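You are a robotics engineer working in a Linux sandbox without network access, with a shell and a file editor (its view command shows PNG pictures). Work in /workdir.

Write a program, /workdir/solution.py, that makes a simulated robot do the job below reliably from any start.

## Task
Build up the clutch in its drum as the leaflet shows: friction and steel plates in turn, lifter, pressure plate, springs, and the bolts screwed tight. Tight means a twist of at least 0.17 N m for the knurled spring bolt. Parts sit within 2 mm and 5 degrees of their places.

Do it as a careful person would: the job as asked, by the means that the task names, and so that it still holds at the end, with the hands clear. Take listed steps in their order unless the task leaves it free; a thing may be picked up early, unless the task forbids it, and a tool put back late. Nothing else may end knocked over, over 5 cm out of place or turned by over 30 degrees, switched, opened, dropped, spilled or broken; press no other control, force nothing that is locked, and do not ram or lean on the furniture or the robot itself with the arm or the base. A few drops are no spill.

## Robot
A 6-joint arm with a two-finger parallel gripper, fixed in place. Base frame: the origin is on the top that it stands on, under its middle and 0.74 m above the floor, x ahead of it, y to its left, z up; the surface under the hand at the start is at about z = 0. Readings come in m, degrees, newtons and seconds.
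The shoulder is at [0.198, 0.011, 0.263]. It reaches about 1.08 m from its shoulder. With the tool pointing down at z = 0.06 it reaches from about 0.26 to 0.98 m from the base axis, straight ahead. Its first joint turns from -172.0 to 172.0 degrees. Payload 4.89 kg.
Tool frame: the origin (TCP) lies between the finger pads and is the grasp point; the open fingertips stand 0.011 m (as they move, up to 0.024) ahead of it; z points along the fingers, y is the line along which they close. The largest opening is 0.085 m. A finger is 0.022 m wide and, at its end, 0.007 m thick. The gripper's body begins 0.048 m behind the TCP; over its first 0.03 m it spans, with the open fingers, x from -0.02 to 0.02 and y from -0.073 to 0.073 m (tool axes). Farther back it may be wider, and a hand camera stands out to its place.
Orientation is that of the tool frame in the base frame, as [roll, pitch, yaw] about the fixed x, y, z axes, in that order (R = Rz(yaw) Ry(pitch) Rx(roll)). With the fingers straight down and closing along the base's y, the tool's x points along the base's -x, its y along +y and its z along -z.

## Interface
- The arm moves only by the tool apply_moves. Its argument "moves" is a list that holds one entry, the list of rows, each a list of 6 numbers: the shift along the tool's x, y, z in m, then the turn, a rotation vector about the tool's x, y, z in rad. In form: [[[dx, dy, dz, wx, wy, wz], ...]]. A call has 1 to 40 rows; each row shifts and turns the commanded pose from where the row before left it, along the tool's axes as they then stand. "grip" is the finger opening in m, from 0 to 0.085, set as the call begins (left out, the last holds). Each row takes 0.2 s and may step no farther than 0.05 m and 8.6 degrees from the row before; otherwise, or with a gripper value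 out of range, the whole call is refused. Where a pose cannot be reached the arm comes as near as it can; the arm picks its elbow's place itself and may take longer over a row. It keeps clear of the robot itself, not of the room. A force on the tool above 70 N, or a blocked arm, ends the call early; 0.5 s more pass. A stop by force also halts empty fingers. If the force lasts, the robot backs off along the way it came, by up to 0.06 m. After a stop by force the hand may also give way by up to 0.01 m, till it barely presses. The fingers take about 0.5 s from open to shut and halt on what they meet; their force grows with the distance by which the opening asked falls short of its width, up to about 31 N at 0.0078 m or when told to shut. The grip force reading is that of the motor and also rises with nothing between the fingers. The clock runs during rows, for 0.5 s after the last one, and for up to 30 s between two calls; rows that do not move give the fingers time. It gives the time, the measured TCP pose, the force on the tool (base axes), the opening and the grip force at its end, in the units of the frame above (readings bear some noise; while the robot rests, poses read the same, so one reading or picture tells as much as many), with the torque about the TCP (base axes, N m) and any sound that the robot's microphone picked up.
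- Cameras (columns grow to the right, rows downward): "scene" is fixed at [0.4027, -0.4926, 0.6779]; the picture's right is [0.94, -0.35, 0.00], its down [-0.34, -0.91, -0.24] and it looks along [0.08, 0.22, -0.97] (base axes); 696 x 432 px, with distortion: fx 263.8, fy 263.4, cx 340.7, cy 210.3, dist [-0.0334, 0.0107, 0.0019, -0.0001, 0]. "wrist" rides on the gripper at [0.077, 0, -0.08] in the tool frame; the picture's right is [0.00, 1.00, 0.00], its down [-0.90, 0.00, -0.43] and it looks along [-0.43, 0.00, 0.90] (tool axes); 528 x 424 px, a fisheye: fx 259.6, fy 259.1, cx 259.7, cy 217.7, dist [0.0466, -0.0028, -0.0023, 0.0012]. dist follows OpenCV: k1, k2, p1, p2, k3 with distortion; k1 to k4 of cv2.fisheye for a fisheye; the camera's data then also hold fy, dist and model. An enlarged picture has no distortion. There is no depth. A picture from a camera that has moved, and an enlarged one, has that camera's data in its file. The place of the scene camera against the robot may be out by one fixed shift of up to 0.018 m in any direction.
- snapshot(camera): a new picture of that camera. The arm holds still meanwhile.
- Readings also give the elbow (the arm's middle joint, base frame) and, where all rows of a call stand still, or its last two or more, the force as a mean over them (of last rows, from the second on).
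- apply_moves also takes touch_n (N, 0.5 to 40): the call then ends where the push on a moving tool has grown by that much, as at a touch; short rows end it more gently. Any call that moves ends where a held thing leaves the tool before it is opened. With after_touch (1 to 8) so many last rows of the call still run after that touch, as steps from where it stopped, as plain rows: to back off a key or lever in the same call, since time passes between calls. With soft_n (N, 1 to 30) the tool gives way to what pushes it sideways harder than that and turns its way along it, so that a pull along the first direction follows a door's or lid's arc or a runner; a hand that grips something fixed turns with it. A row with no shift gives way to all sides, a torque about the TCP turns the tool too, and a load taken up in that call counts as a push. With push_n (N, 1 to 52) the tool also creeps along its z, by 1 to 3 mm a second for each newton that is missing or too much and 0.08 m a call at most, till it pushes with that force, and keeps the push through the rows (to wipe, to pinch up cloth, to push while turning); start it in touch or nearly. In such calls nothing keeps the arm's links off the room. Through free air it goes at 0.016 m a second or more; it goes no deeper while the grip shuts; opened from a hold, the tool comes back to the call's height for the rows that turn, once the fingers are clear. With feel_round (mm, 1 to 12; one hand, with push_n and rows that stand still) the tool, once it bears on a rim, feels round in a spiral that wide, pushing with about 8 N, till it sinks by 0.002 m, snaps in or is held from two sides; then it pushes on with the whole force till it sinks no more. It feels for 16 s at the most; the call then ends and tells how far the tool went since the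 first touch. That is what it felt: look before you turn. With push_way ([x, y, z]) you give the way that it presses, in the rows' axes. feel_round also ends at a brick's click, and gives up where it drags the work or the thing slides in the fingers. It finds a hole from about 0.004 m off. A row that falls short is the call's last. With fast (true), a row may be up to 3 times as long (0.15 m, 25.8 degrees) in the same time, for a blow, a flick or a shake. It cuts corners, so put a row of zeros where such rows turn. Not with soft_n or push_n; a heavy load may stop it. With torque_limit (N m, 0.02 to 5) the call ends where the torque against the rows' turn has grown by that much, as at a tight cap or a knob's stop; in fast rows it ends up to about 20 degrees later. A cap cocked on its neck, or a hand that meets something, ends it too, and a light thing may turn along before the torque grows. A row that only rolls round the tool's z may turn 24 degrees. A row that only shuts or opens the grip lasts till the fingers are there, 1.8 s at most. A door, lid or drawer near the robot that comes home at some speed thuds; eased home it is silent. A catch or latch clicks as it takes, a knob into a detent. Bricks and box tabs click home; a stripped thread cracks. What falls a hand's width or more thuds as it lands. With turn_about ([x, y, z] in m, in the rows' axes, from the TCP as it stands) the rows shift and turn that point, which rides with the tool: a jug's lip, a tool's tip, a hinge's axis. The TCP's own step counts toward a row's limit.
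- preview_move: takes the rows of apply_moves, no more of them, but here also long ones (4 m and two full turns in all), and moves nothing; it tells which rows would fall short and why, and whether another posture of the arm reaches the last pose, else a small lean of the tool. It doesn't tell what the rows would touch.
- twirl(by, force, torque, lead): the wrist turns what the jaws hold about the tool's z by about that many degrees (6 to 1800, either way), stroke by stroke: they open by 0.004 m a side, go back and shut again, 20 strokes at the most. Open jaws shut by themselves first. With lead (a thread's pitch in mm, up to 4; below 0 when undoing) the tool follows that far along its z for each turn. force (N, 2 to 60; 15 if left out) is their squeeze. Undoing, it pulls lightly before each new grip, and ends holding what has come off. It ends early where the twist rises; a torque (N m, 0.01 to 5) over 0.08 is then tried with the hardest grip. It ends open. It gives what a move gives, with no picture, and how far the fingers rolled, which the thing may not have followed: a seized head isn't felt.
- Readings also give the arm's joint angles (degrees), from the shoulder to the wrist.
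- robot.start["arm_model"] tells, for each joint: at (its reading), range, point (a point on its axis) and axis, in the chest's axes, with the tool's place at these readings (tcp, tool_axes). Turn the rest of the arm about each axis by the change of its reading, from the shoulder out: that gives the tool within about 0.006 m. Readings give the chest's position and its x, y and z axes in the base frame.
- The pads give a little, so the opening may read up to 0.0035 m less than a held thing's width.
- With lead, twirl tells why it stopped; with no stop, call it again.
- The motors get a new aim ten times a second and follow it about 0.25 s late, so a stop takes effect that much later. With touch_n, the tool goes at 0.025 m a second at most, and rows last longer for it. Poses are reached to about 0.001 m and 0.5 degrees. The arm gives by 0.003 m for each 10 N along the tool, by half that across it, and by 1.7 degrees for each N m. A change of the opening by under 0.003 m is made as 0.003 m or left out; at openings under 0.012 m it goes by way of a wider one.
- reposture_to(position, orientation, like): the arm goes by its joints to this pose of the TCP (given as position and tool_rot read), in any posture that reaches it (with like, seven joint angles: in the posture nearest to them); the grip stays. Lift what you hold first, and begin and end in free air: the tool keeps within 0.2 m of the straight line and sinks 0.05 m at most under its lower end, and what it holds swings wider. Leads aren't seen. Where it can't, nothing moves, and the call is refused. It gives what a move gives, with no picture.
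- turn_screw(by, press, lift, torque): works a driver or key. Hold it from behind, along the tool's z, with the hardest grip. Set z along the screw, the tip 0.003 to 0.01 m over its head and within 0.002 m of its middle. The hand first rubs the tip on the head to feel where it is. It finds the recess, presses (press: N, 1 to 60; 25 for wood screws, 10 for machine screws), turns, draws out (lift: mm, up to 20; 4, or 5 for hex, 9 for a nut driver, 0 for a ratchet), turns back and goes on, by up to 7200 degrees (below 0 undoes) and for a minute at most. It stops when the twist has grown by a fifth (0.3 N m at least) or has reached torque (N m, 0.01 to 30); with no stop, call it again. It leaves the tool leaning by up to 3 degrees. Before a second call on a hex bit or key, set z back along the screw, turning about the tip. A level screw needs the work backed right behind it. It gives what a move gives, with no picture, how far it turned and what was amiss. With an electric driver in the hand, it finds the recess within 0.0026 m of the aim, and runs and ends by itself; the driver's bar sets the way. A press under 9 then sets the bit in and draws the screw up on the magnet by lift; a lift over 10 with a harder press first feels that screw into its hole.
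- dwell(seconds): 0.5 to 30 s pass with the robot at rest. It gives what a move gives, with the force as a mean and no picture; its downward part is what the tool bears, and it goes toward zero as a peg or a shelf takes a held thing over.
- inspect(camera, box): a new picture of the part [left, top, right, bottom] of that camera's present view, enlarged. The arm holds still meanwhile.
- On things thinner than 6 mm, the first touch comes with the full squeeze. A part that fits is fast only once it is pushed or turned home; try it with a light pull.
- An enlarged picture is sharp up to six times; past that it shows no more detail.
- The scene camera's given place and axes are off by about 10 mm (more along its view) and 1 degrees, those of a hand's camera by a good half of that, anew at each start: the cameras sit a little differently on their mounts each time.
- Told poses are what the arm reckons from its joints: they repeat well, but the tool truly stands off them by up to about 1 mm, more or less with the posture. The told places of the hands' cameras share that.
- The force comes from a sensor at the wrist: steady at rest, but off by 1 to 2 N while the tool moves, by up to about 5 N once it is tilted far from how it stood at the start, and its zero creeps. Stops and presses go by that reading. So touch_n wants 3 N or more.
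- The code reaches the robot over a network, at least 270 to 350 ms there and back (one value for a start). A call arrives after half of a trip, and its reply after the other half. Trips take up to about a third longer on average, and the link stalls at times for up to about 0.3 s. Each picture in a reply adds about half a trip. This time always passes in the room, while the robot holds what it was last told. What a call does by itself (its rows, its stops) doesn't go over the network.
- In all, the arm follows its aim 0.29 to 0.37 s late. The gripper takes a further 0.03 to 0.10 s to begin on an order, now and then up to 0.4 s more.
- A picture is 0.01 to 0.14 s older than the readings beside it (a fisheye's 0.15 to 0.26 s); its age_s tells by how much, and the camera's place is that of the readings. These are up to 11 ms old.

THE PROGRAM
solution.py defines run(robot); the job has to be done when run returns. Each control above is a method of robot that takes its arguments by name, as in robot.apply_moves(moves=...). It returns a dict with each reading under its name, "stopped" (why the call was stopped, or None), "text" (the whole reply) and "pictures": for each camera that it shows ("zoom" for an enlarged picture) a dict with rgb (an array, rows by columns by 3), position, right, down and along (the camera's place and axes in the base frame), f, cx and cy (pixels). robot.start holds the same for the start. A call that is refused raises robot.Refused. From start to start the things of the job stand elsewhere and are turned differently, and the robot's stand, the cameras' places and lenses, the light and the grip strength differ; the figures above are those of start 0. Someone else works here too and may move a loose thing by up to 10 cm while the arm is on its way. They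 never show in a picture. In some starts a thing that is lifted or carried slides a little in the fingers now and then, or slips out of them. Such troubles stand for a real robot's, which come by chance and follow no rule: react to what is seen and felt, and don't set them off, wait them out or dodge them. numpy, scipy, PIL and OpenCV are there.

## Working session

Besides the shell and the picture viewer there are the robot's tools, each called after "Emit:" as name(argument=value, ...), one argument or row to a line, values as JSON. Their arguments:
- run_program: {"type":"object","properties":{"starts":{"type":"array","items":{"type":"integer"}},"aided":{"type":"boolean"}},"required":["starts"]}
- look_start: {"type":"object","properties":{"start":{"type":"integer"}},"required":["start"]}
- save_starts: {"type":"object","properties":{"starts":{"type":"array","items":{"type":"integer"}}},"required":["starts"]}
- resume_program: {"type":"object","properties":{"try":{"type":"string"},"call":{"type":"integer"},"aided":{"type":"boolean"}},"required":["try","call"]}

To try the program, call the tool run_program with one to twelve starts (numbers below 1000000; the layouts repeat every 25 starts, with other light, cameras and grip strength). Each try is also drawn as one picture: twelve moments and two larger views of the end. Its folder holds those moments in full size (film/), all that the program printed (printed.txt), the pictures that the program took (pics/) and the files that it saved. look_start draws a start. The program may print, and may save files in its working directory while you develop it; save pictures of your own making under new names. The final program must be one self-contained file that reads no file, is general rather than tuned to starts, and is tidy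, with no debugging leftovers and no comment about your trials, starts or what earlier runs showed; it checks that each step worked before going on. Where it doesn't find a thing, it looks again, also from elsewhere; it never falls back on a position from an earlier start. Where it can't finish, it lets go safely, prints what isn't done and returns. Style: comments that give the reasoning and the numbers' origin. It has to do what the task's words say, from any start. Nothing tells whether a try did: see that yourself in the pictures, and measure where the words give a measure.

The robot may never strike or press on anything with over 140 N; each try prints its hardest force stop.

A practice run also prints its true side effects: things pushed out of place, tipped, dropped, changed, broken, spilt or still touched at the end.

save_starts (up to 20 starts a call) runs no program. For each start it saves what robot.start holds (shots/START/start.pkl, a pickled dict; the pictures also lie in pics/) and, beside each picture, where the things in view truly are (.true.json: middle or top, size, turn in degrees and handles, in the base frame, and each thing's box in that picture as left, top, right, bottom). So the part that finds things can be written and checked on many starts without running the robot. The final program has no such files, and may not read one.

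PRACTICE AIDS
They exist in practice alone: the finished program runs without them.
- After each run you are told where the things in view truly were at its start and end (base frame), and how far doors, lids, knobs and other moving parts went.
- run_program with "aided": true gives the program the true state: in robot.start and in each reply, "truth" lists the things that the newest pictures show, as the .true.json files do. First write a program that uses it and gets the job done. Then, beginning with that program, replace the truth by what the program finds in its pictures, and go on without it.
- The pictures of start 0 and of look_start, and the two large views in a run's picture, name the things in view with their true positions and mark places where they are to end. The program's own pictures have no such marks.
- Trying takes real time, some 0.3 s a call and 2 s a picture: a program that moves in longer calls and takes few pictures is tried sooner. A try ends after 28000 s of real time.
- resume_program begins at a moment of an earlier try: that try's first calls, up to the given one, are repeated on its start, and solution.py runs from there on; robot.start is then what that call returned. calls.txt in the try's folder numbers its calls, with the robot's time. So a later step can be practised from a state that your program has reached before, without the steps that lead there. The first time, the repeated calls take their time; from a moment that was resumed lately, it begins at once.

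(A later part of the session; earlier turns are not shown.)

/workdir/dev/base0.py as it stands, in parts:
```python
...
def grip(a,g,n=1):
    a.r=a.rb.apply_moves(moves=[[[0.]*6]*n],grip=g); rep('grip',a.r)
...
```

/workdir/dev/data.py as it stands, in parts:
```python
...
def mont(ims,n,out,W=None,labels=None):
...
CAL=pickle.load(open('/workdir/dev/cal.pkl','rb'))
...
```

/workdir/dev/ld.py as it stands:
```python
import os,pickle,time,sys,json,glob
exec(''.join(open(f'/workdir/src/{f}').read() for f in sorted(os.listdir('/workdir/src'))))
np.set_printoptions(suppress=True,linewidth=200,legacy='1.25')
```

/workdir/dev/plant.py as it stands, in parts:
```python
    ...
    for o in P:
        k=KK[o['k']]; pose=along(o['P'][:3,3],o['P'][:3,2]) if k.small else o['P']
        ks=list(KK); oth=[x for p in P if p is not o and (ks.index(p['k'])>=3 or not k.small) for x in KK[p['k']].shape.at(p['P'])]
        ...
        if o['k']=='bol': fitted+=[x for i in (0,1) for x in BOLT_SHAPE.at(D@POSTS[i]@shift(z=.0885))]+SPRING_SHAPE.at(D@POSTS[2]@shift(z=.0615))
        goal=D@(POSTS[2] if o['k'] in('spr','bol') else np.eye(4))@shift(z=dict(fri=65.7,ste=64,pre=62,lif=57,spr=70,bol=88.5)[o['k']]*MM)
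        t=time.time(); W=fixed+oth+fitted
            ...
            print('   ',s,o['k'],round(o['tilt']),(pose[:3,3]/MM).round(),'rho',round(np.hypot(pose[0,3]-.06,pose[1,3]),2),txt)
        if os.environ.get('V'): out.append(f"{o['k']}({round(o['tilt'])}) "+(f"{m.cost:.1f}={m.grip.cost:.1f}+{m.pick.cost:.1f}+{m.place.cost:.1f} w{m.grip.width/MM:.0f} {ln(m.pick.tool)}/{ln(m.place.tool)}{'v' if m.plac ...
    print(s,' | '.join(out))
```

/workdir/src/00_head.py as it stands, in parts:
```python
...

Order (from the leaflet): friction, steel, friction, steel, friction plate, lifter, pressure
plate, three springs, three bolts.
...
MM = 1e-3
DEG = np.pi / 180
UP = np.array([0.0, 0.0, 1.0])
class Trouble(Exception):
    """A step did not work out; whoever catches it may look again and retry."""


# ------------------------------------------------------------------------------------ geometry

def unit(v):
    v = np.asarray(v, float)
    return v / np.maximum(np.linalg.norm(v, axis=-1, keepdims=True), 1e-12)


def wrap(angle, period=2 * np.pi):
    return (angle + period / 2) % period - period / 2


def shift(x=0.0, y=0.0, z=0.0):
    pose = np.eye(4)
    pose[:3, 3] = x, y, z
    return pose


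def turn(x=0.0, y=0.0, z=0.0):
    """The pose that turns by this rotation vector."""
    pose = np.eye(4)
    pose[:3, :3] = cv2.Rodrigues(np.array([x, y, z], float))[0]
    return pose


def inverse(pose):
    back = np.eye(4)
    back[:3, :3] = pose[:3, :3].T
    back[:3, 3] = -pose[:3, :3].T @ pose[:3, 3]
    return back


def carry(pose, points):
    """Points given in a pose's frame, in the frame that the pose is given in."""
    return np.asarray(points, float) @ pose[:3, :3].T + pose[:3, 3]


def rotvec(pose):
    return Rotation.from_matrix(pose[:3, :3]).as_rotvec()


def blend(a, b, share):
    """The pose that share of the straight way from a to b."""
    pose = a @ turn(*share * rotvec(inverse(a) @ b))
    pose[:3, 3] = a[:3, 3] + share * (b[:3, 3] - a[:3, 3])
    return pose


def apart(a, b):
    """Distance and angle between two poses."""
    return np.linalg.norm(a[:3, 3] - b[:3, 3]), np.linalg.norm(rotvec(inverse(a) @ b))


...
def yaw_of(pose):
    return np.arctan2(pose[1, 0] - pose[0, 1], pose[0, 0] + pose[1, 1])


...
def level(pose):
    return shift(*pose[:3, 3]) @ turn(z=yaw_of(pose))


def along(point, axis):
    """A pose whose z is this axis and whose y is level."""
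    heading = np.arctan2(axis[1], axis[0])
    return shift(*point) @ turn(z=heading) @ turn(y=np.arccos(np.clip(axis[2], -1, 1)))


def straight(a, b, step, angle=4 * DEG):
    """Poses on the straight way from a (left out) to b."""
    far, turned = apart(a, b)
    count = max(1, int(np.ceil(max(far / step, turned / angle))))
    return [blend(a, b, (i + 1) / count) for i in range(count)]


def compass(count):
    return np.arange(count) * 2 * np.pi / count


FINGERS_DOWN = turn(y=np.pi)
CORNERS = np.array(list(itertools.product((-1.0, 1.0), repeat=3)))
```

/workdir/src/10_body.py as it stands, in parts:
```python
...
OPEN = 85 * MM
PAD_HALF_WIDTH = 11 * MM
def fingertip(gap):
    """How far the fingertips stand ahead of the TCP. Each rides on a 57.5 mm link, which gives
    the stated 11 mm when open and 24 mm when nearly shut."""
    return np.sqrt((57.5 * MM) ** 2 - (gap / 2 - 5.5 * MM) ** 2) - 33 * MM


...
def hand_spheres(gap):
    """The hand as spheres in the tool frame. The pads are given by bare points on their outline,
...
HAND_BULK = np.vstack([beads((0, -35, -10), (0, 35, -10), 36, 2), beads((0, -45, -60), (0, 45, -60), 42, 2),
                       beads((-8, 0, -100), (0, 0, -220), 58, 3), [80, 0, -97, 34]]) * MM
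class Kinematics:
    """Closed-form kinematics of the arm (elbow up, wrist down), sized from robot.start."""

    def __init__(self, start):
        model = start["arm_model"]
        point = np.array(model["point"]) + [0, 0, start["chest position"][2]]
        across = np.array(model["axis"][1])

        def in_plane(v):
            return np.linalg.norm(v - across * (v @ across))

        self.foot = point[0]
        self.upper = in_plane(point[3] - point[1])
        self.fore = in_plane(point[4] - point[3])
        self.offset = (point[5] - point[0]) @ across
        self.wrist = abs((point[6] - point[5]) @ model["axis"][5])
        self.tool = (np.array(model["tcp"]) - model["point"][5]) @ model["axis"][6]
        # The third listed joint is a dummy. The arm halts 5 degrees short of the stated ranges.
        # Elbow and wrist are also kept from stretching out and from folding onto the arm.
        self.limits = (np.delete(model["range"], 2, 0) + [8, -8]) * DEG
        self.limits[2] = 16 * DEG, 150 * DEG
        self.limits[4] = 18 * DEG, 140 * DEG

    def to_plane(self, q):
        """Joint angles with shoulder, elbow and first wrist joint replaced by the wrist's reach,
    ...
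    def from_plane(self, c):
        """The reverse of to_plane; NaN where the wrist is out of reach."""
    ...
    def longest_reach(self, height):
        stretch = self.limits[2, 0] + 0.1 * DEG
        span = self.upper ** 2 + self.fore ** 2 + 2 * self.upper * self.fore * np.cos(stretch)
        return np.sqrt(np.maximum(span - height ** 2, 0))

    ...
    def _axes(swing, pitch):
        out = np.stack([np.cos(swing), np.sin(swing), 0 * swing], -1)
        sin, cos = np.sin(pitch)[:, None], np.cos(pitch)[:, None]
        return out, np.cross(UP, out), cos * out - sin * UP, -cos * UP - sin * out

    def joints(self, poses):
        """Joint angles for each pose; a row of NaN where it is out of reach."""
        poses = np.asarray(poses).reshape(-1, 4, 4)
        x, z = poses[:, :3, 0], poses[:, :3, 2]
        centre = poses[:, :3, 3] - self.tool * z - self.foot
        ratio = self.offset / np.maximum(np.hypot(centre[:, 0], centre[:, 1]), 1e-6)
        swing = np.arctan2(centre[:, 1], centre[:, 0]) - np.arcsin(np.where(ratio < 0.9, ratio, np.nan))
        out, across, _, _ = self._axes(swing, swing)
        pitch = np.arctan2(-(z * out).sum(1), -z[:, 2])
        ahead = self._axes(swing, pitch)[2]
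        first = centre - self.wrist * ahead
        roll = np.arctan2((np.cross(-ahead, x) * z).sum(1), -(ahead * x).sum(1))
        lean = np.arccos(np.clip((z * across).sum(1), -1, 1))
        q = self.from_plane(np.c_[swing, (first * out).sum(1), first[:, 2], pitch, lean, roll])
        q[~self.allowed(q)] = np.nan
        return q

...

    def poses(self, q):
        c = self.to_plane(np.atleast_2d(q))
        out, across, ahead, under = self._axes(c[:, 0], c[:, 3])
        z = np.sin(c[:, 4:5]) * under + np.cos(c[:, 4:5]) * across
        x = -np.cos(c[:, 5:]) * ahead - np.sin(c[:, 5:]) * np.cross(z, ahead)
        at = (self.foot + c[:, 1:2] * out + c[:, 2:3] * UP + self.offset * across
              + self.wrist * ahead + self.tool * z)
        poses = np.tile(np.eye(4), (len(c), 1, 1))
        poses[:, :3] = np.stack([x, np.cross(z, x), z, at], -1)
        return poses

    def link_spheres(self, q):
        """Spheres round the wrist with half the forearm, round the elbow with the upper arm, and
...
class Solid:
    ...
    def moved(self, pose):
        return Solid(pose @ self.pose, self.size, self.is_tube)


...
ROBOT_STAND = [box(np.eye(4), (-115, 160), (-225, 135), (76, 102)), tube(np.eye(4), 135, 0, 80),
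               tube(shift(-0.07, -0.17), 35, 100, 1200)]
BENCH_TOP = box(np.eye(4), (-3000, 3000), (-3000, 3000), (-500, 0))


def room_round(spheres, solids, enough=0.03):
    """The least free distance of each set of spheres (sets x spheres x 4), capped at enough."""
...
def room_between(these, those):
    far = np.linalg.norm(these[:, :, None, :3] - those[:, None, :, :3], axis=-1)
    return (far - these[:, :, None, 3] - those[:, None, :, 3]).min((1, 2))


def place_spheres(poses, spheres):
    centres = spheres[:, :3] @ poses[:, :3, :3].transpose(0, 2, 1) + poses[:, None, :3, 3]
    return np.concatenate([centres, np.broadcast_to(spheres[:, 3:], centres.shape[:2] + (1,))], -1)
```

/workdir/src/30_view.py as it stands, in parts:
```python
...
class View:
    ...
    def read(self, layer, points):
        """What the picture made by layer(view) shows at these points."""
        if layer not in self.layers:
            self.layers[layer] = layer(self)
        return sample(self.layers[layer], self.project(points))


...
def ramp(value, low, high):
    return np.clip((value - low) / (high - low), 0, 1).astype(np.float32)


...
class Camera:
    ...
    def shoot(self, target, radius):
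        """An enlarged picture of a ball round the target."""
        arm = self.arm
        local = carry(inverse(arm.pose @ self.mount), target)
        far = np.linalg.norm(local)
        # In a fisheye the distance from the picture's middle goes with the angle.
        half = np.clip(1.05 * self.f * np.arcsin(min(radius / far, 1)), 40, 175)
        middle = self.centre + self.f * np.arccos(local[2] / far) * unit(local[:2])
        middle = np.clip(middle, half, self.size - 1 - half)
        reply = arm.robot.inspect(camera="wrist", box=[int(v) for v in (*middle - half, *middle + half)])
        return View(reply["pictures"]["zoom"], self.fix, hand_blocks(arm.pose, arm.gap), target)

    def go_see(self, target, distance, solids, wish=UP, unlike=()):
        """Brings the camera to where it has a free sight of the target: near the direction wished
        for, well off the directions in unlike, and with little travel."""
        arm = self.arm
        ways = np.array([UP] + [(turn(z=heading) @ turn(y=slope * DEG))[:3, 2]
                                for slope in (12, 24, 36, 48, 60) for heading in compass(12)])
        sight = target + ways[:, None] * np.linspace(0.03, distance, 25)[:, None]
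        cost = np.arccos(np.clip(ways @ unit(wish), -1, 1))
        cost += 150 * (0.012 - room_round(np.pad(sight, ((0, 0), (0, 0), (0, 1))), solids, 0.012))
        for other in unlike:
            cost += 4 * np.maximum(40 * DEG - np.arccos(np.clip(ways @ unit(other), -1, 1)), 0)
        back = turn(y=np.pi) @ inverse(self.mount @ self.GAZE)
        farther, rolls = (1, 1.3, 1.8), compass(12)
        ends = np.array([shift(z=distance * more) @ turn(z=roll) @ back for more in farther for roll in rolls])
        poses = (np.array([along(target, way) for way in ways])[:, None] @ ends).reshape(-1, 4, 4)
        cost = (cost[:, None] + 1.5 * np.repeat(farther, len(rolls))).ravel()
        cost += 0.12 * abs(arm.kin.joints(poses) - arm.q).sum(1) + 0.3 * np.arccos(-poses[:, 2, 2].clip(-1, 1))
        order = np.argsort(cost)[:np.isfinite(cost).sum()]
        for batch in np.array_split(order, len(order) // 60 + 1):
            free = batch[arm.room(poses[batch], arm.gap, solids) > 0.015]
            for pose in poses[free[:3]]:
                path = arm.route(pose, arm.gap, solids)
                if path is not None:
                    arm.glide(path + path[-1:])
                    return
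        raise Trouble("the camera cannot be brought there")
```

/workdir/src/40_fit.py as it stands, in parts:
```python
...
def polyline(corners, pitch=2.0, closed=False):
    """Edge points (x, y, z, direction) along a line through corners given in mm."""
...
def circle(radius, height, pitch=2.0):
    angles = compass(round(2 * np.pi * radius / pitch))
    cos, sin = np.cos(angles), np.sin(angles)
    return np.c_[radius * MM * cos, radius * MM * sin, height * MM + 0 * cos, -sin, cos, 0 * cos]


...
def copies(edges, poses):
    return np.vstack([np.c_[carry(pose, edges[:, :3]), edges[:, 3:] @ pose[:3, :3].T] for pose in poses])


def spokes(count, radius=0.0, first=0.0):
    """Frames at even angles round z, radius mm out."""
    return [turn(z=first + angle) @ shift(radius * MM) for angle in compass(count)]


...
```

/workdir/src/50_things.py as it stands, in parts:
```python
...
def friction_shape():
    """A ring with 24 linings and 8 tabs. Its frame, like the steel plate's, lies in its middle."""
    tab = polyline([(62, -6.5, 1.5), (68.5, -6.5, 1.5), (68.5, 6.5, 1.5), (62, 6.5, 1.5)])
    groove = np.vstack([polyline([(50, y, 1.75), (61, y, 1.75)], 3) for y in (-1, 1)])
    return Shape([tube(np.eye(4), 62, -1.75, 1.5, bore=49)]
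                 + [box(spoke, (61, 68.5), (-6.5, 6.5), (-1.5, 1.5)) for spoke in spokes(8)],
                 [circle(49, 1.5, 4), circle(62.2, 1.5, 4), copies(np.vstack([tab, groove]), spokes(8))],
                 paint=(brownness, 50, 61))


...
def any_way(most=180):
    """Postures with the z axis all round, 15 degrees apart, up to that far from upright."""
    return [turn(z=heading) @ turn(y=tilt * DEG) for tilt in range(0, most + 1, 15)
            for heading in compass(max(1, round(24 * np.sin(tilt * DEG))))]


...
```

```bash
cd /workdir && python - <<'E'
p='/workdir/src/10_body.py'; s=open(p).read()
s=s.replace('''"""Closed-form kinematics of the arm (elbow up, wrist down), sized from robot.start."""''',
'''"""Closed-form kinematics of the arm, sized from robot.start. The wrist has two postures: on
    side 1 the hand hangs beyond the forearm's end and reaches far; on side -1 it hangs short of
    it and reaches close to the robot."""''')
a=s.index("    def joints(self, poses):"); b=s.index("    def poses(self, q):")
s=s[:a]+'''    def joints(self, poses, side):
        """Joint angles for each pose; a row of NaN where it is out of reach."""
        poses = np.asarray(poses).reshape(-1, 4, 4)
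        x, z = poses[:, :3, 0], poses[:, :3, 2]
        centre = poses[:, :3, 3] - self.tool * z - self.foot
        ratio = self.offset / np.maximum(np.hypot(centre[:, 0], centre[:, 1]), 1e-6)
        swing = np.arctan2(centre[:, 1], centre[:, 0]) - np.arcsin(np.where(ratio < 0.9, ratio, np.nan))
        out, across, _, _ = self._axes(swing, swing)
        pitch = np.arctan2(-side * (z * out).sum(1), -side * z[:, 2])
        ahead = self._axes(swing, pitch)[2]
        first = centre - self.wrist * ahead
        roll = np.arctan2((np.cross(-ahead, x) * z).sum(1), -(ahead * x).sum(1))
        lean = side * np.arccos(np.clip((z * across).sum(1), -1, 1))
        q = self.from_plane(np.c_[swing, (first * out).sum(1), first[:, 2], pitch, lean, roll])
        q[:, 3] = self.limits[3].mean() + wrap(q[:, 3] - self.limits[3].mean())
        q[~(self.spare(q) >= 0)] = np.nan
        return q

    def spare(self, q):
        """How far the joint that is nearest to a limit still is from it."""
        q = np.where(np.arange(6) == 4, abs(q), q)
        return np.minimum(q - self.limits[:, 0], self.limits[:, 1] - q).min(-1)

'''+s[b:]
s=s.replace("self.limits[2] = 16 * DEG, 150 * DEG","self.limits[2] = 16 * DEG, 153 * DEG")
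open(p,'w').write(s)
E
cat > src/20_arm.py <<'E'


# -------------------------------------------------------------------------------------- motion

class Arm:
    """Moves the arm along checked paths and keeps track of its commanded pose."""

    def __init__(self, robot):
        self.robot = robot
        self.kin = Kinematics(robot.start)
        self.note(robot.start)
        self.opening = min(self.gap, OPEN)

    def note(self, reply):
        self.reply = reply
        self.aim = self.pose = shift(*reply["position"])
        self.pose[:3, :3] = Rotation.from_euler("xyz", reply["tool_rot"], degrees=True).as_matrix()
        self.q = np.delete(reply["joint angles"], 2) * DEG
        self.side = np.sign(self.q[4])
        self.gap = reply["finger_gap"]
        self.force = np.array(reply.get("mean force", reply["contact_force"]))

    def room(self, poses, q, gap, solids, load=None, enough=0.03):
        """The free distance round arm, hand and load (spheres in the tool frame) at each pose;
        -1 where the pose is out of reach."""
        room = np.where(np.isfinite(q).all(1), enough, -1.0)
        hand = hand_spheres(gap)
        live = np.flatnonzero(room > 0)
        if len(live):
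            outer, upper, base = self.kin.link_spheres(q[live])
            inner = np.concatenate([upper, base], 1)
            bulk = place_spheres(poses[live], HAND_BULK)
            room[live] = np.min([room_between(bulk, inner), room_between(outer[:, 4::2], inner) - 0.015,
                                 room_between(bulk[:, -1:], outer[:, :8]) + 0.012,
                                 room_round(np.concatenate([outer, upper], 1), solids, enough)], 0)
        for group in [hand[hand[:, 3] > 0], hand[hand[:, 3] == 0]] + ([] if load is None else [load]):
            live = np.flatnonzero(room > -0.01)
            if len(live):
                room[live] = np.minimum(room[live], room_round(place_spheres(poses[live], group), solids, enough))
        return room

    def follow(self, poses, grip=None, **options):
        """Runs through the poses, one row each. Returns why the arm stopped early, or None."""
        if grip is not None:
            self.opening = options["grip"] = float(np.clip(grip, 0, OPEN))
        for first in range(0, len(poses), 40):
            batch = poses[first:first + 40]
            steps = [inverse(a) @ b for a, b in zip([self.aim] + batch, batch)]
            rows = [[*map(float, step[:3, 3]), *map(float, rotvec(step))] for step in steps]
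            self.note(self.robot.apply_moves(moves=[rows], **options))
            options.pop("grip", None)
            if any(key.startswith("out of reach") for key in self.reply):
                raise Trouble("the arm fell short of a pose")
            if "left the tool" in (self.reply["stopped"] or ""):
                raise Slipped("the part left the fingers")
            if self.reply["stopped"]:
                return self.reply["stopped"]
            self.aim = batch[-1]
        return None

    def glide(self, poses, grip=None):
        """A move through free air. At its end the arm stands where it is commanded, give or take
        half a millimetre, so the reading is used to keep the reckoned command from drifting."""
        stopped = self.follow(poses + poses[-1:] * 2, grip)
        if stopped:
            raise Trouble(stopped)
        far, turned = apart(self.aim, self.pose)
        self.aim = blend(self.aim, self.pose, 1.0 if far > 3 * MM or turned > 1.5 * DEG else 0.3)

    def line(self, pose, step=0.01):
        self.glide(straight(self.aim, pose, step))

    def feel(self, way, force=4.0):
        """Shifts the tool by this vector unless it meets something first; tells whether it did."""
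        return bool(self.follow(straight(self.aim, shift(*way) @ self.aim, 2 * MM), touch_n=force))

    def rest(self, rows=2, grip=None):
        self.follow([self.aim] * rows, grip)

    def settle(self, pose, tolerance=0.3 * MM):
        """Nudges the tool onto the pose: single moves end up to 1 mm and half a degree off."""
        for _ in range(5):
            far, turned = apart(self.pose, pose)
            if far < tolerance and turned < 0.6 * DEG:
                break
            nudged = blend(self.pose, pose, 0.75) @ inverse(self.pose) @ self.aim
            self.follow(straight(self.aim, nudged, 5 * MM) + [nudged])

    def route(self, start, end, gap, solids, load):
        """Tool poses on a free path between two sets of joint angles: up, across and down again, no
        higher than need be, so that a load that slips has not far to fall. None if there is none."""
        kin, ends = self.kin, np.array([start, end])
        tcp = kin.poses(ends)[:, :3, 3]
        end_room = self.room(kin.poses(ends), ends, gap, solids, load)
        a, b = kin.to_plane(ends)
        share = np.linspace(0, 1, 41)[:, None]
        for height, bulge in itertools.product((0, 0.07, 0.1, 0.13, 0.17, 0.23, 0.3, 0.38),
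                                               (0, 0.08, -0.08, 0.18, -0.2)):
            across = a + share * (b - a)
            want = np.maximum(tcp[0, 2] + share[:, 0] * (tcp[1, 2] - tcp[0, 2]), height)
            upright = across.copy()
            upright[:, 1:3] = 0.5, 0
            across[:, 2] = want - kin.poses(kin.from_plane(upright))[:, 2, 3]
            across[:, 1] += bulge * abs(np.sin(np.pi * share[:, 0])) ** 0.5
            across[:, 1] = np.minimum(across[:, 1], kin.longest_reach(across[:, 2]))
            way = np.vstack([np.linspace(a, across[0], 12), across, np.linspace(across[-1], b, 12)])
            if not (kin.spare(kin.from_plane(way)) >= min(kin.spare(start), 0) - DEG).all():
                continue
            q = self._even_steps(way)
            poses = kin.poses(q)
            # 20 mm of room on the way; less only close to an end that has less itself.
            from_ends = np.linalg.norm(poses[:, None, :3, 3] - tcp, axis=-1)
            need = np.minimum((np.minimum(end_room, 0.012) - MM + 0.1 * from_ends).min(1), 0.02)
            if (self.room(poses, q, gap, solids, load) >= need).all():
                return poses
        return None

    def _even_steps(self, way):
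        """Joint angles along a way in rows of at most 35 mm and 7 degrees, eased in and out."""
        q = self.kin.from_plane(way)
        poses = self.kin.poses(q)
        turns = Rotation.from_matrix(poses[:, :3, :3])
        cost = np.max([np.linalg.norm(np.diff(poses[:, :3, 3], axis=0), axis=1) / 0.035,
                       (turns[:-1].inv() * turns[1:]).magnitude() / (7 * DEG),
                       abs(np.diff(q, axis=0)).max(1) / (9 * DEG)], 0)
        done = np.r_[0, np.cumsum(cost + 1e-9)]
        pace = np.r_[0.3, 0.65, np.ones(max(0, int(np.ceil(done[-1] - 1.9)))), 0.65, 0.3]
        marks = np.r_[0, np.cumsum(pace)] * done[-1] / pace.sum()
        return self.kin.from_plane(np.stack([np.interp(marks, done, column) for column in way.T], 1))

    def _take(self, route, goal, grip=None):
        """The model is a little off the readings; that is faded out so that both ends are exact."""
        start, end = inverse(route[0]) @ self.aim, inverse(route[-1]) @ goal
        self.glide([route[i] @ blend(start, end, i / (len(route) - 1)) for i in range(1, len(route))], grip)

    def _change_side(self, end, *bulk):
        """Takes the wrist to its other side, if there is a way on to these joint angles from there.
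        With the hand held level that is a small swing of one joint, which rows cannot command."""
        for height, share, reach in itertools.product((0.02, 0.1, 0.25), (0.5, 0, 1), (0.45, 0.35, 0.6)):
            swing, *_, roll = self.q + share * (end - self.q)
            gate = self.kin.from_plane([[swing, reach, height, 90 * DEG, self.side * lean * DEG, roll]
                                        for lean in range(20, -21, -10)])
            poses = self.kin.poses(gate)
            if self.room(poses, gate, *bulk).min() < 0.028 or self.route(gate[-1], end, *bulk) is None:
                continue
            route = self.route(self.q, gate[0], *bulk)
            if route is not None:
                self._take(route, poses[0])
                angles = Rotation.from_matrix(poses[-1, :3, :3]).as_euler("xyz", degrees=True)
                self.note(self.robot.reposture_to(position=poses[-1, :3, 3].tolist(), orientation=angles.tolist(),
                                                  like=np.insert(gate[-1] / DEG, 2, 0).tolist()))
                return

    def travel(self, goal, side, solids, grip=None, load=None):
        """Goes to the goal through free air; tells whether there was a way."""
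        end, bulk = self.kin.joints(goal, side)[0], (max(self.gap, grip or 0), solids, load)
        if not np.isfinite(end).all():
            return False
        if side != self.side:
            self._change_side(end, *bulk)
        route = self.route(self.q, end, *bulk) if side == self.side else None
        if route is not None:
            self._take(route, goal, grip)
        return route is not None
E
python - <<'E'
p='/workdir/src/00_head.py'; s=open(p).read()
s=s.replace('''may look again and retry."""
''','''may look again and retry."""


class Slipped(Trouble):
    """The robot felt the held part leave the fingers."""
'''); open(p,'w').write(s)
p='/workdir/src/30_view.py'; s=open(p).read()
a=s.index("        cost = (cost[:, None] + 1.5 * np.repeat(farther")
s=s[:a]+'''        cost = (cost[:, None] + 1.5 * np.repeat(farther, len(rolls))).ravel()
        cost += 0.3 * np.arccos(-poses[:, 2, 2].clip(-1, 1))
        sides, poses = np.repeat([arm.side, -arm.side], len(poses)), np.concatenate([poses, poses])
        q = arm.kin.joints(poses, sides)
        cost = np.r_[cost, cost] + 0.12 * abs(q - arm.q).sum(1) - 0.15 * sides
        order = np.argsort(cost)[:np.isfinite(cost).sum()]
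        for batch in np.array_split(order, len(order) // 60 + 1):
            free = batch[arm.room(poses[batch], q[batch], gap, solids + [CLUTTER]) > 0.015]
            if any(arm.travel(poses[i], sides[i], solids, gap) for i in free[:3]):
                return
        raise Trouble("the camera cannot be brought there")
'''
s=s.replace("""        arm = self.arm
        ways = np.array([UP]""","""        arm, gap = self.arm, OPEN
        ways = np.array([UP]""")
open(p,'w').write(s)
p='/workdir/src/10_body.py'; s=open(p).read()
s=s.replace("""(-500, 0))
""","""(-500, 0))
# Parts that have not been found yet may stand this high anywhere.
CLUTTER = BENCH_TOP.moved(shift(z=35 * MM))
""")
open(p,'w').write(s)
E
cat > src/60_plan.py <<'E'


# ------------------------------------------------------------------------------ grips and plans

# pose: the tool in the part's frame. width: the gap at which the fingers meet the part. entry, squeeze
# and release: the gaps asked for on the way in, in turn to take hold, and to let go. berth: the least
# room that the hand needs.
Grip = namedtuple("Grip", "pose width entry squeeze release cost berth")
# A tool pose at a part, the wrist's side, and the direction of the straight way out.
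Reach = namedtuple("Reach", "cost tool side way")
Move = namedtuple("Move", "cost grip pick place")
RUN_IN = 45 * MM


def pinch(pose, width, depth, cost, play=10, berth=0.8):
    """Fingers closing on something that wide, their tips depth past the pose's origin (mm)."""
    return Grip(pose @ shift(z=depth * MM - fingertip(width * MM)), width * MM, (width + play) * MM, (0,),
                (width + play) * MM, cost, berth * MM)


def pinches(frame, width, length, cost=0.0, bulk=np.zeros((0, 3)), play=10):
    """Grips across the frame's y, at every angle to its z, along which a pad touches the part for
    at most that length (mm). The more of that line lies well within the pad, the less the part
    can swivel. The fingers keep clear of the points in bulk."""
    line = np.linspace(-length / 2, length / 2, 15)[:, None] * UP * MM
    grips = []
    for pitch, aside, depth in itertools.product(compass(36), range(-9, 10, 3), (1.5, 3, 4.5, 7, 10)):
        pose = turn(y=pitch) @ shift(aside * MM)
        x, _, z = carry(inverse(pose), line).T / MM
        held = ramp(np.minimum(11 - abs(x), depth - z), 0, 3.5).mean()
        x, y, z = carry(inverse(frame @ pose), bulk[:, :3]).T / MM
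        in_the_way = (abs(abs(y) - width / 2 - 9.1) < 9) & (abs(x) < 12) & (z < depth + 1)
        if held > 0.3 and not in_the_way.any():
            grips.append(pinch(frame @ pose, width, depth, cost + 0.6 / held, play))
    return grips


def barrel_grips(shape, radius, low, high, cost=0.0):
    return pinches(shift(z=(low + high) / 2 * MM), 2 * radius, high - low, cost, shape.edges)


def end_grips(low, high):
    """End to end: of use only to fetch a part out of a corner."""
    return [pinch(shift(z=(low + high) / 2 * MM) @ turn(x=side * DEG) @ shift(aside * MM), high - low, depth,
                  2 + abs(aside) / 10 + 2 / depth)
            for side in (-90, 90) for aside in range(-9, 10, 3) for depth in (2, 4, 6)]


def ring_grips(width, yaws, underside):
    """The basket leaves no room outside a plate, so the fingers spread inside its bore. They open
    in steps, so as not to flick it. A plate that cannot be taken that way where it lies is
    pinched by its 13 mm wall, between two tabs or teeth, and laid somewhere better first; on a bare
    top, the fingertips go right down for that."""
    spread = [Grip(turn(z=yaw) @ FINGERS_DOWN @ shift(z=2.6 * MM - fingertip(width * MM)), width * MM,
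                   (width - 17) * MM, (70 * MM, 76 * MM, OPEN), (width - 7) * MM, 0.0, 0.0) for yaw in yaws]
    wall = turn(z=22.5 * DEG) @ shift(y=55.3 * MM)
    return (spread + pinches(wall @ turn(y=90 * DEG), 13.3, 16, 1, play=14)
            + [pinch(wall @ FINGERS_DOWN @ side, 13.3, underside, 4, 14, -1) for side in spokes(2)])


def boss_grips():
    """The pressure plate is held by its boss, clear of its face and of the ribs that run up to it."""
    bulk = np.vstack([copies(polyline([(12, 0, 8), (32, 0, 4)]), spokes(3, first=np.pi))]
                     + [circle(radius, 0.5) for radius in (16, 24)])
    return [grip for spoke in spokes(12)[:4] for grip in pinches(spoke @ shift(z=10 * MM), 24.2, 10, 0, bulk, 12)]


class Kind:
    """A kind of part. postures: those to look for; same: the turns that leave it looking the same;
    rests: how it can lie on a flat top."""

    def __init__(self, name, count, shape, postures, same, grips, rests):
        self.name, self.count, self.shape, self.postures = name, count, shape, postures
        self.same, self.grips, self.rests = np.array(same), grips, rests
        self.size = np.linalg.norm(shape.edges[:, :3], axis=1).max()
        self.small = self.size < 0.04
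        self.spheres = np.pad(shape.edges[::len(shape.edges) // 60, :3], ((0, 0), (0, 1)))


def lying(height, tilt=0):
    return shift(z=height * MM) @ turn(y=tilt * DEG)


FRICTION = Kind("friction plate", 3, FRICTION_SHAPE, spokes(120)[:15], spokes(8),
                ring_grips(81.5, compass(48)[:6], 1.75), [lying(1.75)])
# The flat backs of the pads on two teeth square a steel plate up.
STEEL = Kind("steel plate", 2, STEEL_SHAPE, spokes(120)[:15], spokes(8), ring_grips(77, [0], 1), [lying(1)])
PRESSURE = Kind("pressure plate", 1, PRESSURE_SHAPE, spokes(72)[:24], spokes(3), boss_grips(), [lying(17)])
LIFTER = Kind("lifter", 1, LIFTER_SHAPE, any_way(), spokes(24),
              barrel_grips(LIFTER_SHAPE, 5.9, 3, 13.3) + barrel_grips(LIFTER_SHAPE, 10.4, -1.8, 1.8, 1)
              + barrel_grips(LIFTER_SHAPE, 4, -11.5, -3.5, 1) + end_grips(-12.7, 14.4),
              [lying(12.7), lying(10.4, 110)])
SPRING = Kind("spring", 3, SPRING_SHAPE, any_way(90), spokes(24) + [spoke @ turn(x=np.pi) for spoke in spokes(24)],
              barrel_grips(SPRING_SHAPE, 8.25, -1, 15, 0.1) + barrel_grips(SPRING_SHAPE, 8.25, -8, 8)
              + end_grips(-15, 15), [lying(8.25, 90)])
BOLT = Kind("bolt", 3, BOLT_SHAPE, any_way(), spokes(24),
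            barrel_grips(BOLT_SHAPE, 12, -5.4, 4.8) + barrel_grips(BOLT_SHAPE, 2.85, -25, -9, 1.5) + end_grips(-27, 6),
            [lying(12, 90)])
KINDS = [FRICTION, STEEL, PRESSURE, SPRING, BOLT, LIFTER]


class Site:
    """A place where a part is taken up or set down, and how well the hand gets at it there.
    cost (grips x ways to hold the hand) is a first, hopeful rating till refine is called."""

    def __init__(self, arm, kind, pose, grips, solids, taking):
        self.arm, self.kind, self.grips, self.solids = arm, kind, grips, solids
        self.gaps = np.array([grip.entry if taking else grip.release for grip in grips])
        self.berths = np.array([grip.berth for grip in grips])
        self.sides = np.repeat([1, -1], len(kind.same))
        self.tools = pose @ np.tile(kind.same, (2, 1, 1)) @ np.array([grip.pose for grip in grips])[:, None]
        # Best is an upright hand whose fingers close level, with no joint near its limit.
        lean = np.arccos(-self.tools[..., 2, 2].clip(-1, 1))
        self.cost = np.where(lean < 68 * DEG, 0.3 * (lean / (50 * DEG)) ** 4 + 2 * abs(self.tools[..., 2, 1])
                             + 0.8 * (self.sides < 0), np.inf)
        live = np.nonzero(np.isfinite(self.cost))
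        spare = arm.kin.spare(arm.kin.joints(self.tools[live], self.sides[live[1]]))
        self.cost[live] += np.nan_to_num(0.5 * ramp(spare, 12 * DEG, 0), nan=np.inf)
        widths = np.array([grip.width for grip in grips])
        for width in set(widths):
            live = np.nonzero(np.isfinite(self.cost) & (widths == width)[:, None])
            tips = [(x * PAD_HALF_WIDTH, y * (width / 2 + 3.5 * MM * (1 + back)), fingertip(width), 0)
                    for x, y, back in CORNERS]
            room = room_round(place_spheres(self.tools[live], np.array(tips)), solids, MM)
            self.cost[live] += np.where(room < self.berths[live[0]], np.inf, 0)

    def room(self, tools, sides, gap):
        return self.arm.room(tools, self.arm.kin.joints(tools, sides), gap, self.solids, enough=5 * MM)

    def refine(self, indices):
        """Rates these grips with the whole arm. The fingertips must come close to what the part
        lies on, so the room to spare at their sides is judged 4 mm higher."""
        for gap in set(self.gaps[indices]):
            chosen = np.isin(np.arange(len(self.grips)), indices) & (self.gaps == gap)
            live = np.nonzero(np.isfinite(self.cost) & chosen[:, None])
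            room, higher = (self.room(shift(z=up) @ self.tools[live], self.sides[live[1]], gap) for up in (0, 4 * MM))
            self.cost[live] += np.where(np.minimum(room, higher) < self.berths[live[0]], np.inf,
                                        1.5 * ramp(higher, 5 * MM, 0) ** 2 + 0.7 * ramp(room, 1.5 * MM, 0))

    def reach(self, index):
        """The best Reach for a refined grip that has a straight way in and out; None if none has."""
        load = place_spheres(inverse(self.grips[index].pose)[None], self.kind.spheres)[0]
        for which in np.argsort(self.cost[index])[:np.isfinite(self.cost[index]).sum()][:4]:
            tool, side = self.tools[index, which], self.sides[which]
            for way in (UP, unit(UP - tool[:3, 2]), -tool[:3, 2]):
                poses = np.array([shift(*way * out) @ tool for out in np.linspace(0, RUN_IN, 10)])
                rooms = self.room(poses, side, self.gaps[index]), room_round(place_spheres(poses, load), self.solids)
                if all(room.min() >= min(room[0], wanted) - 0.5 * MM for room, wanted in zip(rooms, (3 * MM, 0))):
                    return Reach(self.cost[index, which], tool, side, way)
        return None


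def plan_move(pick, place):
    """The cheapest Move between two sites, or None. Grips are tried in the order of their first rating."""
    own = np.array([grip.cost for grip in pick.grips])

    def totals():
        return own + pick.cost.min(1) + place.cost.min(1)

    hoped, best = totals(), Move(np.inf, None, None, None)
    order = np.argsort(hoped)[:np.isfinite(hoped).sum()]
    for first in range(0, len(order), 40):
        batch = order[first:first + 40]
        if hoped[batch[0]] > best.cost - 0.15:
            break
        pick.refine(batch)
        place.refine(batch[totals()[batch] < best.cost])
        for index in batch[np.argsort(totals()[batch])]:
            if totals()[index] < best.cost:
                ends = pick.reach(index), place.reach(index)
                if all(ends) and own[index] + ends[0].cost + ends[1].cost < best.cost:
                    best = Move(own[index] + ends[0].cost + ends[1].cost, pick.grips[index], *ends)
    return best if best.grip else None
E
sed -i 's/lif=57,spr=70/lif=59,spr=71/' dev/plant.py
python - <<'E'
p='/workdir/dev/plant.py'; s=open(p).read()
s=s.replace("if k.small else o['P']","if k.small else level(shift(z=dict(fri=15.75,ste=15,pre=17)[o['k']]*MM-o['P'][2,3])@o['P'])")
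s=s.replace("""else ''}" if m""","""else ''}{' F'+str(m.pick.side)+str(m.place.side) if min(m.pick.side,m.place.side)<0 else ''}" if m""")
s=s.replace("={m.grip.cost:.1f}+{m.pick.cost:.1f}+{m.place.cost:.1f}","").replace("""+f" {time.time()-t:.0f}s")""","""+(f" {time.time()-t:.0f}s" if time.time()-t>3 else ''))""")
open(p,'w').write(s)
E
export OMP_NUM_THREADS=1 V=1; (python dev/plant.py 0 5 23 3 4 8 10 > /tmp/a.txt &  python dev/plant.py 12 13 15 16 18 22 > /tmp/b.txt; wait); cat /tmp/a.txt /tmp/b.txt | sed 's/([0-9]*)//g'
```

```text
    0 lif 110 [ 544. -401.   10.] rho 0.63 [{12: (110, 110), 21: (80, 130), 8: (80, 130)}, {12: (0, 60), 21: (0, 60)}]
    0 spr 88 [  55. -248.    8.] rho 0.25 [{30: (90, 90)}, {16: (0, 180)}]
0 fri 0.0 w82 0/0 | fri 0.0 w82 0/0 | fri 0.0 w82 0/0 | ste 5.8 w13 0/0 | ste 0.0 w77 0/0 | pre 0.8 w24 10/10 | lif NONE 16s | spr NONE 29s | spr 2.3 w16 42/50v | spr 1.6 w16 40/50v | bol 1.3 w24 50/40v | bol 3.5 w24 34/60 F-11 | bol 1.5 w24 29/60v
    5 lif 109 [417. 396.  10.] rho 0.53 [{21: (90, 130), 8: (80, 170)}, {12: (0, 60), 21: (0, 60)}]
    5 bol 93 [105. 136.  11.] rho 0.14 [{6: (100, 160)}, {24: (0, 60)}]
5 fri 0.0 w82 0/0 | fri 0.0 w82 0/0 | fri 0.0 w82 0/0 | ste 5.8 w13 0/0 | ste 5.8 w13 0/0 | pre 0.6 w24 20/20 | lif NONE 16s | spr 1.9 w16 30/60v | spr 1.7 w16 39/50 | spr 1.7 w16 49/40v | bol 1.1 w24 39/50v | bol 1.1 w24 44/50 | bol NONE 16s
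    23 lif 109 [ 351. -514.   10.] rho 0.59 [{21: (100, 170), 8: (100, 170)}, {12: (0, 60), 21: (0, 60)}]
    23 bol 90 [ 499. -242.   22.] rho 0.5 [{24: (90, 150), 6: (70, 150)}, {24: (0, 60)}]
23 fri 0.0 w82 0/0 | fri 0.0 w82 0/0 | fri 0.0 w82 0/0 | ste 5.8 w13 0/0 | ste 5.8 w13 0/0 | pre 0.6 w24 10/10 | lif NONE 14s | spr 1.6 w16 29/60 | spr 1.7 w16 48/40v | spr 1.9 w16 30/60v | bol 1.0 w24 50/40v | bol NONE 18s | bol 3.6 w24 34/60 F-11
    3 bol 90 [107. 183.  11.] rho 0.19 [{24: (80, 150), 6: (70, 140), 33: (90, 90)}, {24: (0, 60)}]
3 fri 0.0 w82 0/0 | fri 0.0 w82 0/0 | fri 0.0 w82 0/0 | ste 0.0 w77 0/0 | ste 0.0 w77 0/0 | pre 0.6 w24 20/20 | lif 0.8 w12 8/10v | spr 1.7 w16 49/40v | spr 1.9 w16 39/50 | spr 1.7 w16 49/40v | bol 2.4 w24 48/50 | bol NONE 18s | bol 1.0 w24 40/50v
4 fri 0.0 w82 0/0 | fri 0.8 w82 0/0 F-11 | fri 0.0 w82 0/0 | ste 1.1 w77 0/0 F-11 | ste 0.3 w77 0/0 | pre 0.6 w24 20/20v | lif 0.8 w12 9/10v | spr 1.9 w16 38/50 | spr 2.8 w16 32/60 | spr 2.2 w16 41/50v | bol 1.1 w24 51/40v | bol 1.0 w24 39/50 | bol 1.3 w24 30/60v
    8 lif 110 [326. 174.  10.] rho 0.32 [{21: (60, 160), 8: (80, 110)}, {12: (0, 60), 21: (0, 60)}]
    8 spr 90 [376. 292.  18.] rho 0.43 [{30: (90, 90)}, {16: (0, 180)}]
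    8 bol 91 [199. 378.  11.] rho 0.4 [{24: (70, 140), 6: (70, 140), 33: (90, 90)}, {24: (0, 60)}]
8 fri 0.0 w82 0/0 | fri 0.0 w82 0/0 | fri 0.0 w82 0/0 | ste 0.0 w77 0/0 | ste 0.0 w77 0/0 | lif NONE 16s | spr 2.3 w16 30/60v | spr NONE 29s | spr 1.9 w16 32/60v | bol 2.5 w24 32/60 F-11 | bol NONE 16s
    10 fri 0 [ 430. -650.   16.] rho 0.75 [{82: (0, 0), 13: (0, 60)}, {82: (0, 0), 13: (0, 0)}]
10 fri NONE 3s | fri 0.8 w82 0/0 F-11 | fri 0.0 w82 0/0 | ste 1.7 w77 0/0 F-11 | ste 0.4 w77 0/0 | pre 0.8 w24 30/30v | lif 0.8 w12 12/10v | spr 1.7 w16 50/40v | spr 1.7 w16 52/40v | spr 2.0 w16 39/50 | bol 1.8 w24 40/50v F-11 7s | bol 1.1 w24 40/50 | bol 1.4 w24 30/60
12 fri 0.3 w82 0/0 | fri 0.0 w82 0/0 | fri 0.0 w82 0/0 | ste 1.0 w77 0/0 F-11 | ste 0.4 w77 0/0 | pre 1.0 w24 40/40v | lif 0.8 w12 9/10v | spr 2.2 w16 44/50v | spr 1.8 w16 40/50v | spr 1.3 w16 40/50v | bol 1.1 w24 50/40v | bol 1.4 w24 30/60 | bol 1.1 w24 40/50
    13 spr 90 [170.  45.   8.] rho 0.12 [{}, {16: (0, 180)}]
    13 bol 90 [233. -18.  22.] rho 0.17 [{24: (70, 110), 6: (60, 110)}, {24: (0, 60)}]
13 fri 0.8 w82 0/0 F1-1 | fri 0.8 w82 0/0 F1-1 | fri 1.2 w82 0/0 F1-1 | ste 0.8 w77 0/0 F1-1 | ste 0.8 w77 0/0 F1-1 | pre 0.8 w24 30/30 | lif 1.0 w12 28/30 | spr 2.0 w16 29/60 | spr NONE 16s | spr 2.1 w16 52/40v | bol 1.1 w24 50/40v | bol NONE 9s
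    15 bol 179 [ 707. -251.    6.] rho 0.69 [{24: (120, 180), 6: (120, 180)}, {24: (0, 60)}]
    15 bol 89 [ 655. -107.   22.] rho 0.61 [{24: (90, 130), 6: (70, 120)}, {24: (0, 60)}]
15 fri 0.0 w82 0/0 | fri 0.8 w82 0/0 F-11 | fri 0.0 w82 0/0 | ste 0.8 w77 0/0 F-11 | ste 0.0 w77 0/0 | pre 0.6 w24 20/20v | lif 0.8 w12 11/10v | spr 1.6 w16 28/60 | spr 2.7 w16 40/50v | spr 1.8 w16 25/60v | bol 2.5 w24 33/60v | bol NONE 24s | bol NONE 19s
    16 ste 0 [ 994. -331.   15.] rho 0.99 [{13: (10, 50)}, {77: (0, 0), 13: (0, 0)}]
    16 bol 90 [ 194. -180.   12.] rho 0.22 [{24: (90, 140), 6: (80, 140), 33: (90, 90)}, {24: (0, 60)}]
16 fri 0.0 w82 0/0 | fri 0.1 w82 0/0 | fri 0.1 w82 0/0 | ste NONE | ste 5.8 w13 0/0 | pre 0.6 w24 10/10 | lif 0.8 w12 8/10v | spr 1.8 w16 42/50v | spr 1.8 w16 42/50v | spr 2.4 w16 49/40v | bol NONE 15s | bol 1.8 w24 40/50 | bol 1.0 w24 49/40v
    18 lif 110 [279. 334.   9.] rho 0.4 [{12: (110, 110), 21: (90, 170), 8: (80, 170)}, {12: (0, 60), 21: (0, 60)}]
    18 bol 90 [473. 104.  11.] rho 0.43 [{24: (70, 150), 6: (70, 150), 33: (90, 90)}, {24: (0, 60)}]
18 fri 0.0 w82 0/0 | fri 0.0 w82 0/0 | fri 0.0 w82 0/0 | ste 0.0 w77 0/0 | ste 0.0 w77 0/0 | pre 0.6 w24 10/10v | lif NONE 15s | spr 2.9 w16 13/60 3s | spr 1.7 w16 50/40v | spr 1.9 w16 39/50 | bol NONE 18s | bol 1.5 w24 40/50 | bol 1.5 w24 50/40v
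    22 bol 90 [ 422. -465.   11.] rho 0.59 [{24: (70, 150), 6: (60, 150), 33: (90, 90)}, {24: (0, 60)}]
22 fri 0.0 w82 0/0 | fri 0.8 w82 0/0 F-11 | fri 0.0 w82 0/0 | ste 6.9 w13 0/0 F-11 | ste 0.5 w77 0/0 | pre 0.7 w24 30/30v | lif 0.8 w12 9/10v | spr 1.7 w16 39/50v | spr 1.7 w16 40/50v | spr 1.8 w16 40/50v | bol 1.1 w24 49/40v | bol 1.1 w24 38/50 | bol NONE 17s
```

```bash
cd /workdir && export OMP_NUM_THREADS=1 && python - <<'E'
exec(open('/workdir/dev/data.py').read())
L=load(13)
ims=[L[0]['pic']['rgb']]+[e['pic']['rgb'] for e in L if e['tag']=='wide'][:2]+[e['pic']['rgb'] for e in L if e['tag']=='drum'][:2]
for e in L:
    if not isinstance(e['tag'],str) and abs(e['tag'][1][0]-0.17)<0.01 and abs(e['tag'][1][1]-0.045)<0.01: ims.append(e['pic']['rgb'])
mont(ims[:6],3,'pics/m.png',440)
for o in pickle.load(open('dev/loc_spr.pkl','rb')):
    if o['s']==13: print(o['P'][:3,3].round(3),o['P'][:3,2].round(2))
print(yaw_of(CAL[13][0])/DEG)
E
```

```text
[ 0.289 -0.39   0.007] [0.24 0.97 0.01]
[0.17  0.045 0.008] [-0.96 -0.29 -0.01]
[0.182 0.111 0.008] [-0.02  1.   -0.04]
-0.23345260773053986
```

View /workdir/pics/m.png

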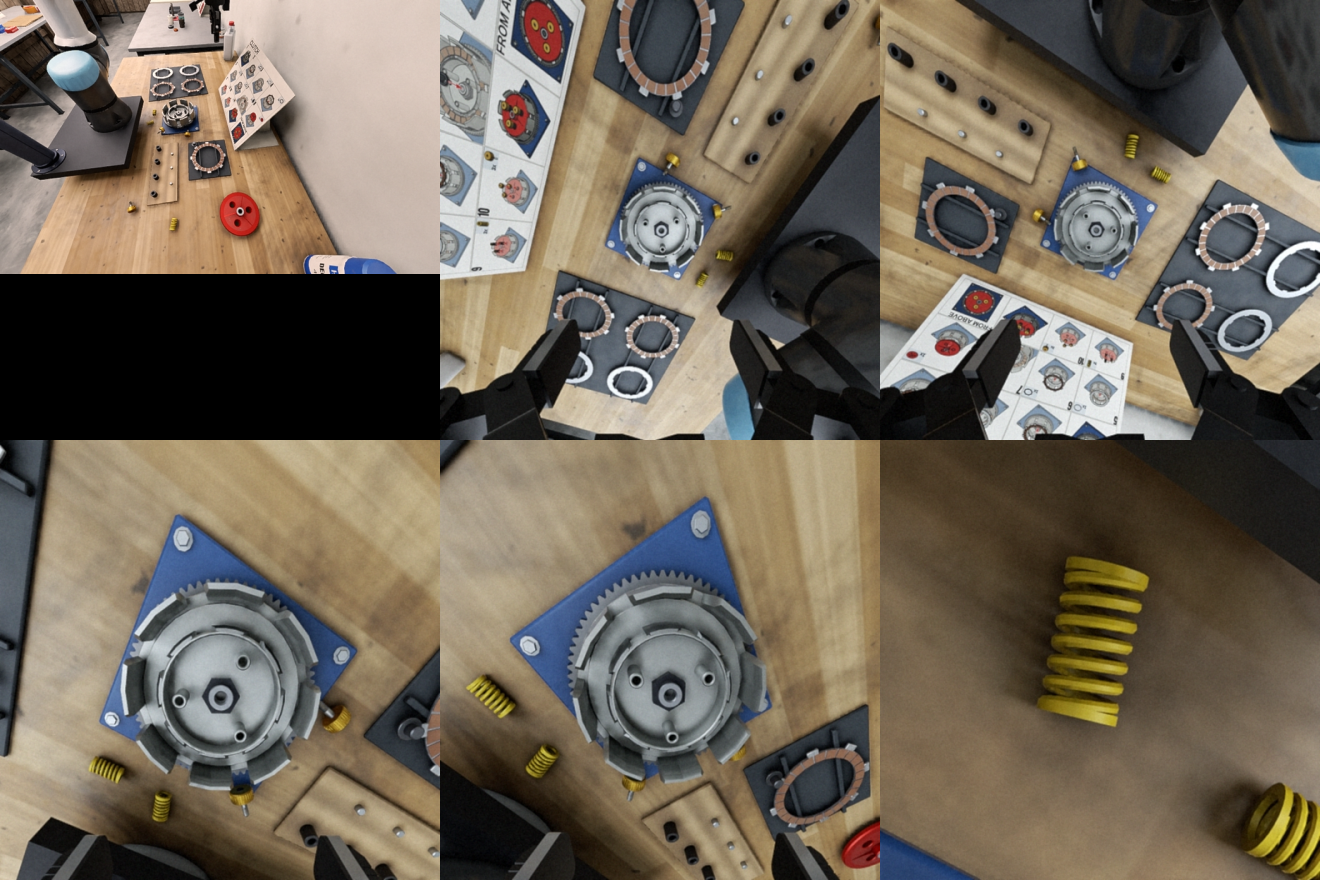

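```bash
cd /workdir && export OMP_NUM_THREADS=1 && python - <<'E'
exec(open('/workdir/dev/data.py').read())
class R: pass
R.start=pickle.load(open(f'shots/13/start.pkl','rb')); arm=Arm(R); kin=arm.kin; D=CAL[13][0]
pose=along([.17,.045,.00825],unit([-.96,-.29,0])); W=ROBOT_STAND+[BENCH_TOP]+DRUM.at(D)
t=time.time(); S=Site(arm,SPRING,pose,SPRING.grips,W,True); live=np.nonzero(np.isfinite(S.cost)); print(time.time()-t,len(live[0]))
T=S.tools[live]; sd=S.sides[live[1]]; q=kin.joints(T,sd)
t=time.time(); outer,upper,base=kin.link_spheres(q); inner=np.concatenate([upper,base],1); bulk=place_spheres(T,HAND_BULK)
r=[room_between(bulk,inner),room_between(outer[:,4::2],inner)-.015,room_between(bulk[:,-1:],outer[:,:8])+.012]; print('self',time.time()-t); t=time.time()
r.append(room_round(np.concatenate([outer,upper],1),W,.005)); print('arm',time.time()-t); t=time.time()
h=hand_spheres(.0265); r.append(room_round(place_spheres(T,h[h[:,3]>0]),ROBOT_STAND,.005)); r.append(room_round(place_spheres(T,h[h[:,3]>0]),DRUM.at(D),.005)); print('hand',time.time()-t)
r=np.array(r).T; r[S.gaps[live[0]]>.03]=-1
for i in np.argsort(-r.min(1))[:60:6]: print((r[i]/MM).round(),sd[i],(q[i]/DEG).round(),T[i,:3,2].round(2),T[i,:3,0].round(2))
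E
```

```text
0.16645312309265137 524
self 0.006768703460693359
arm 0.02584671974182129
hand 0.06630182266235352
[ 24.  54. 107.   5.   5.   4.] -1 [ -19.   33.  143.  -21. -102.  -34.] [-0.33 -0.1  -0.94] [ 0.9   0.27 -0.34]
[ 21.  51. 108.   5.   2.   4.] -1 [ -20.   33.  143.  -20. -102.  -35.] [-0.33 -0.1  -0.94] [ 0.9   0.27 -0.34]
[ 23.  54. 107.   5.   5.   1.] -1 [ -19.   33.  143.  -20. -102.  -34.] [-0.33 -0.1  -0.94] [ 0.9   0.27 -0.34]
[  7.  94. 141.   5.   5.  -1.] -1 [ -12.   41.  135.  -31. -104.  154.] [-0.48 -0.14 -0.87] [-0.83 -0.25  0.5 ]
[ 16.  47. 108.   5.  -1.   3.] -1 [ -21.   33.  144.  -19. -102.  -36.] [-0.33 -0.1  -0.94] [ 0.9   0.27 -0.34]
[  1.  88. 140.   5.   5.  -2.] -1 [ -13.   40.  136.  -30. -104.  153.] [-0.48 -0.14 -0.87] [-0.83 -0.25  0.5 ]
[ -3.  84. 139.   5.   5.  -2.] -1 [ -14.   40.  137.  -29. -105.  153.] [-0.48 -0.14 -0.87] [-0.83 -0.25  0.5 ]
[ -3.  84. 139.   5.   5.  -4.] -1 [ -14.   41.  137.  -29. -105.  153.] [-0.48 -0.14 -0.87] [-0.83 -0.25  0.5 ]
[ -4.  84. 139.   5.   5.  -4.] -1 [ -14.   41.  137.  -29. -105.  153.] [-0.48 -0.14 -0.87] [-0.83 -0.25  0.5 ]
[ 11.  41. 109.   5.  -7.   2.] -1 [ -22.   32.  145.  -18. -102.  -37.] [-0.33 -0.1  -0.94] [ 0.9   0.27 -0.34]
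```

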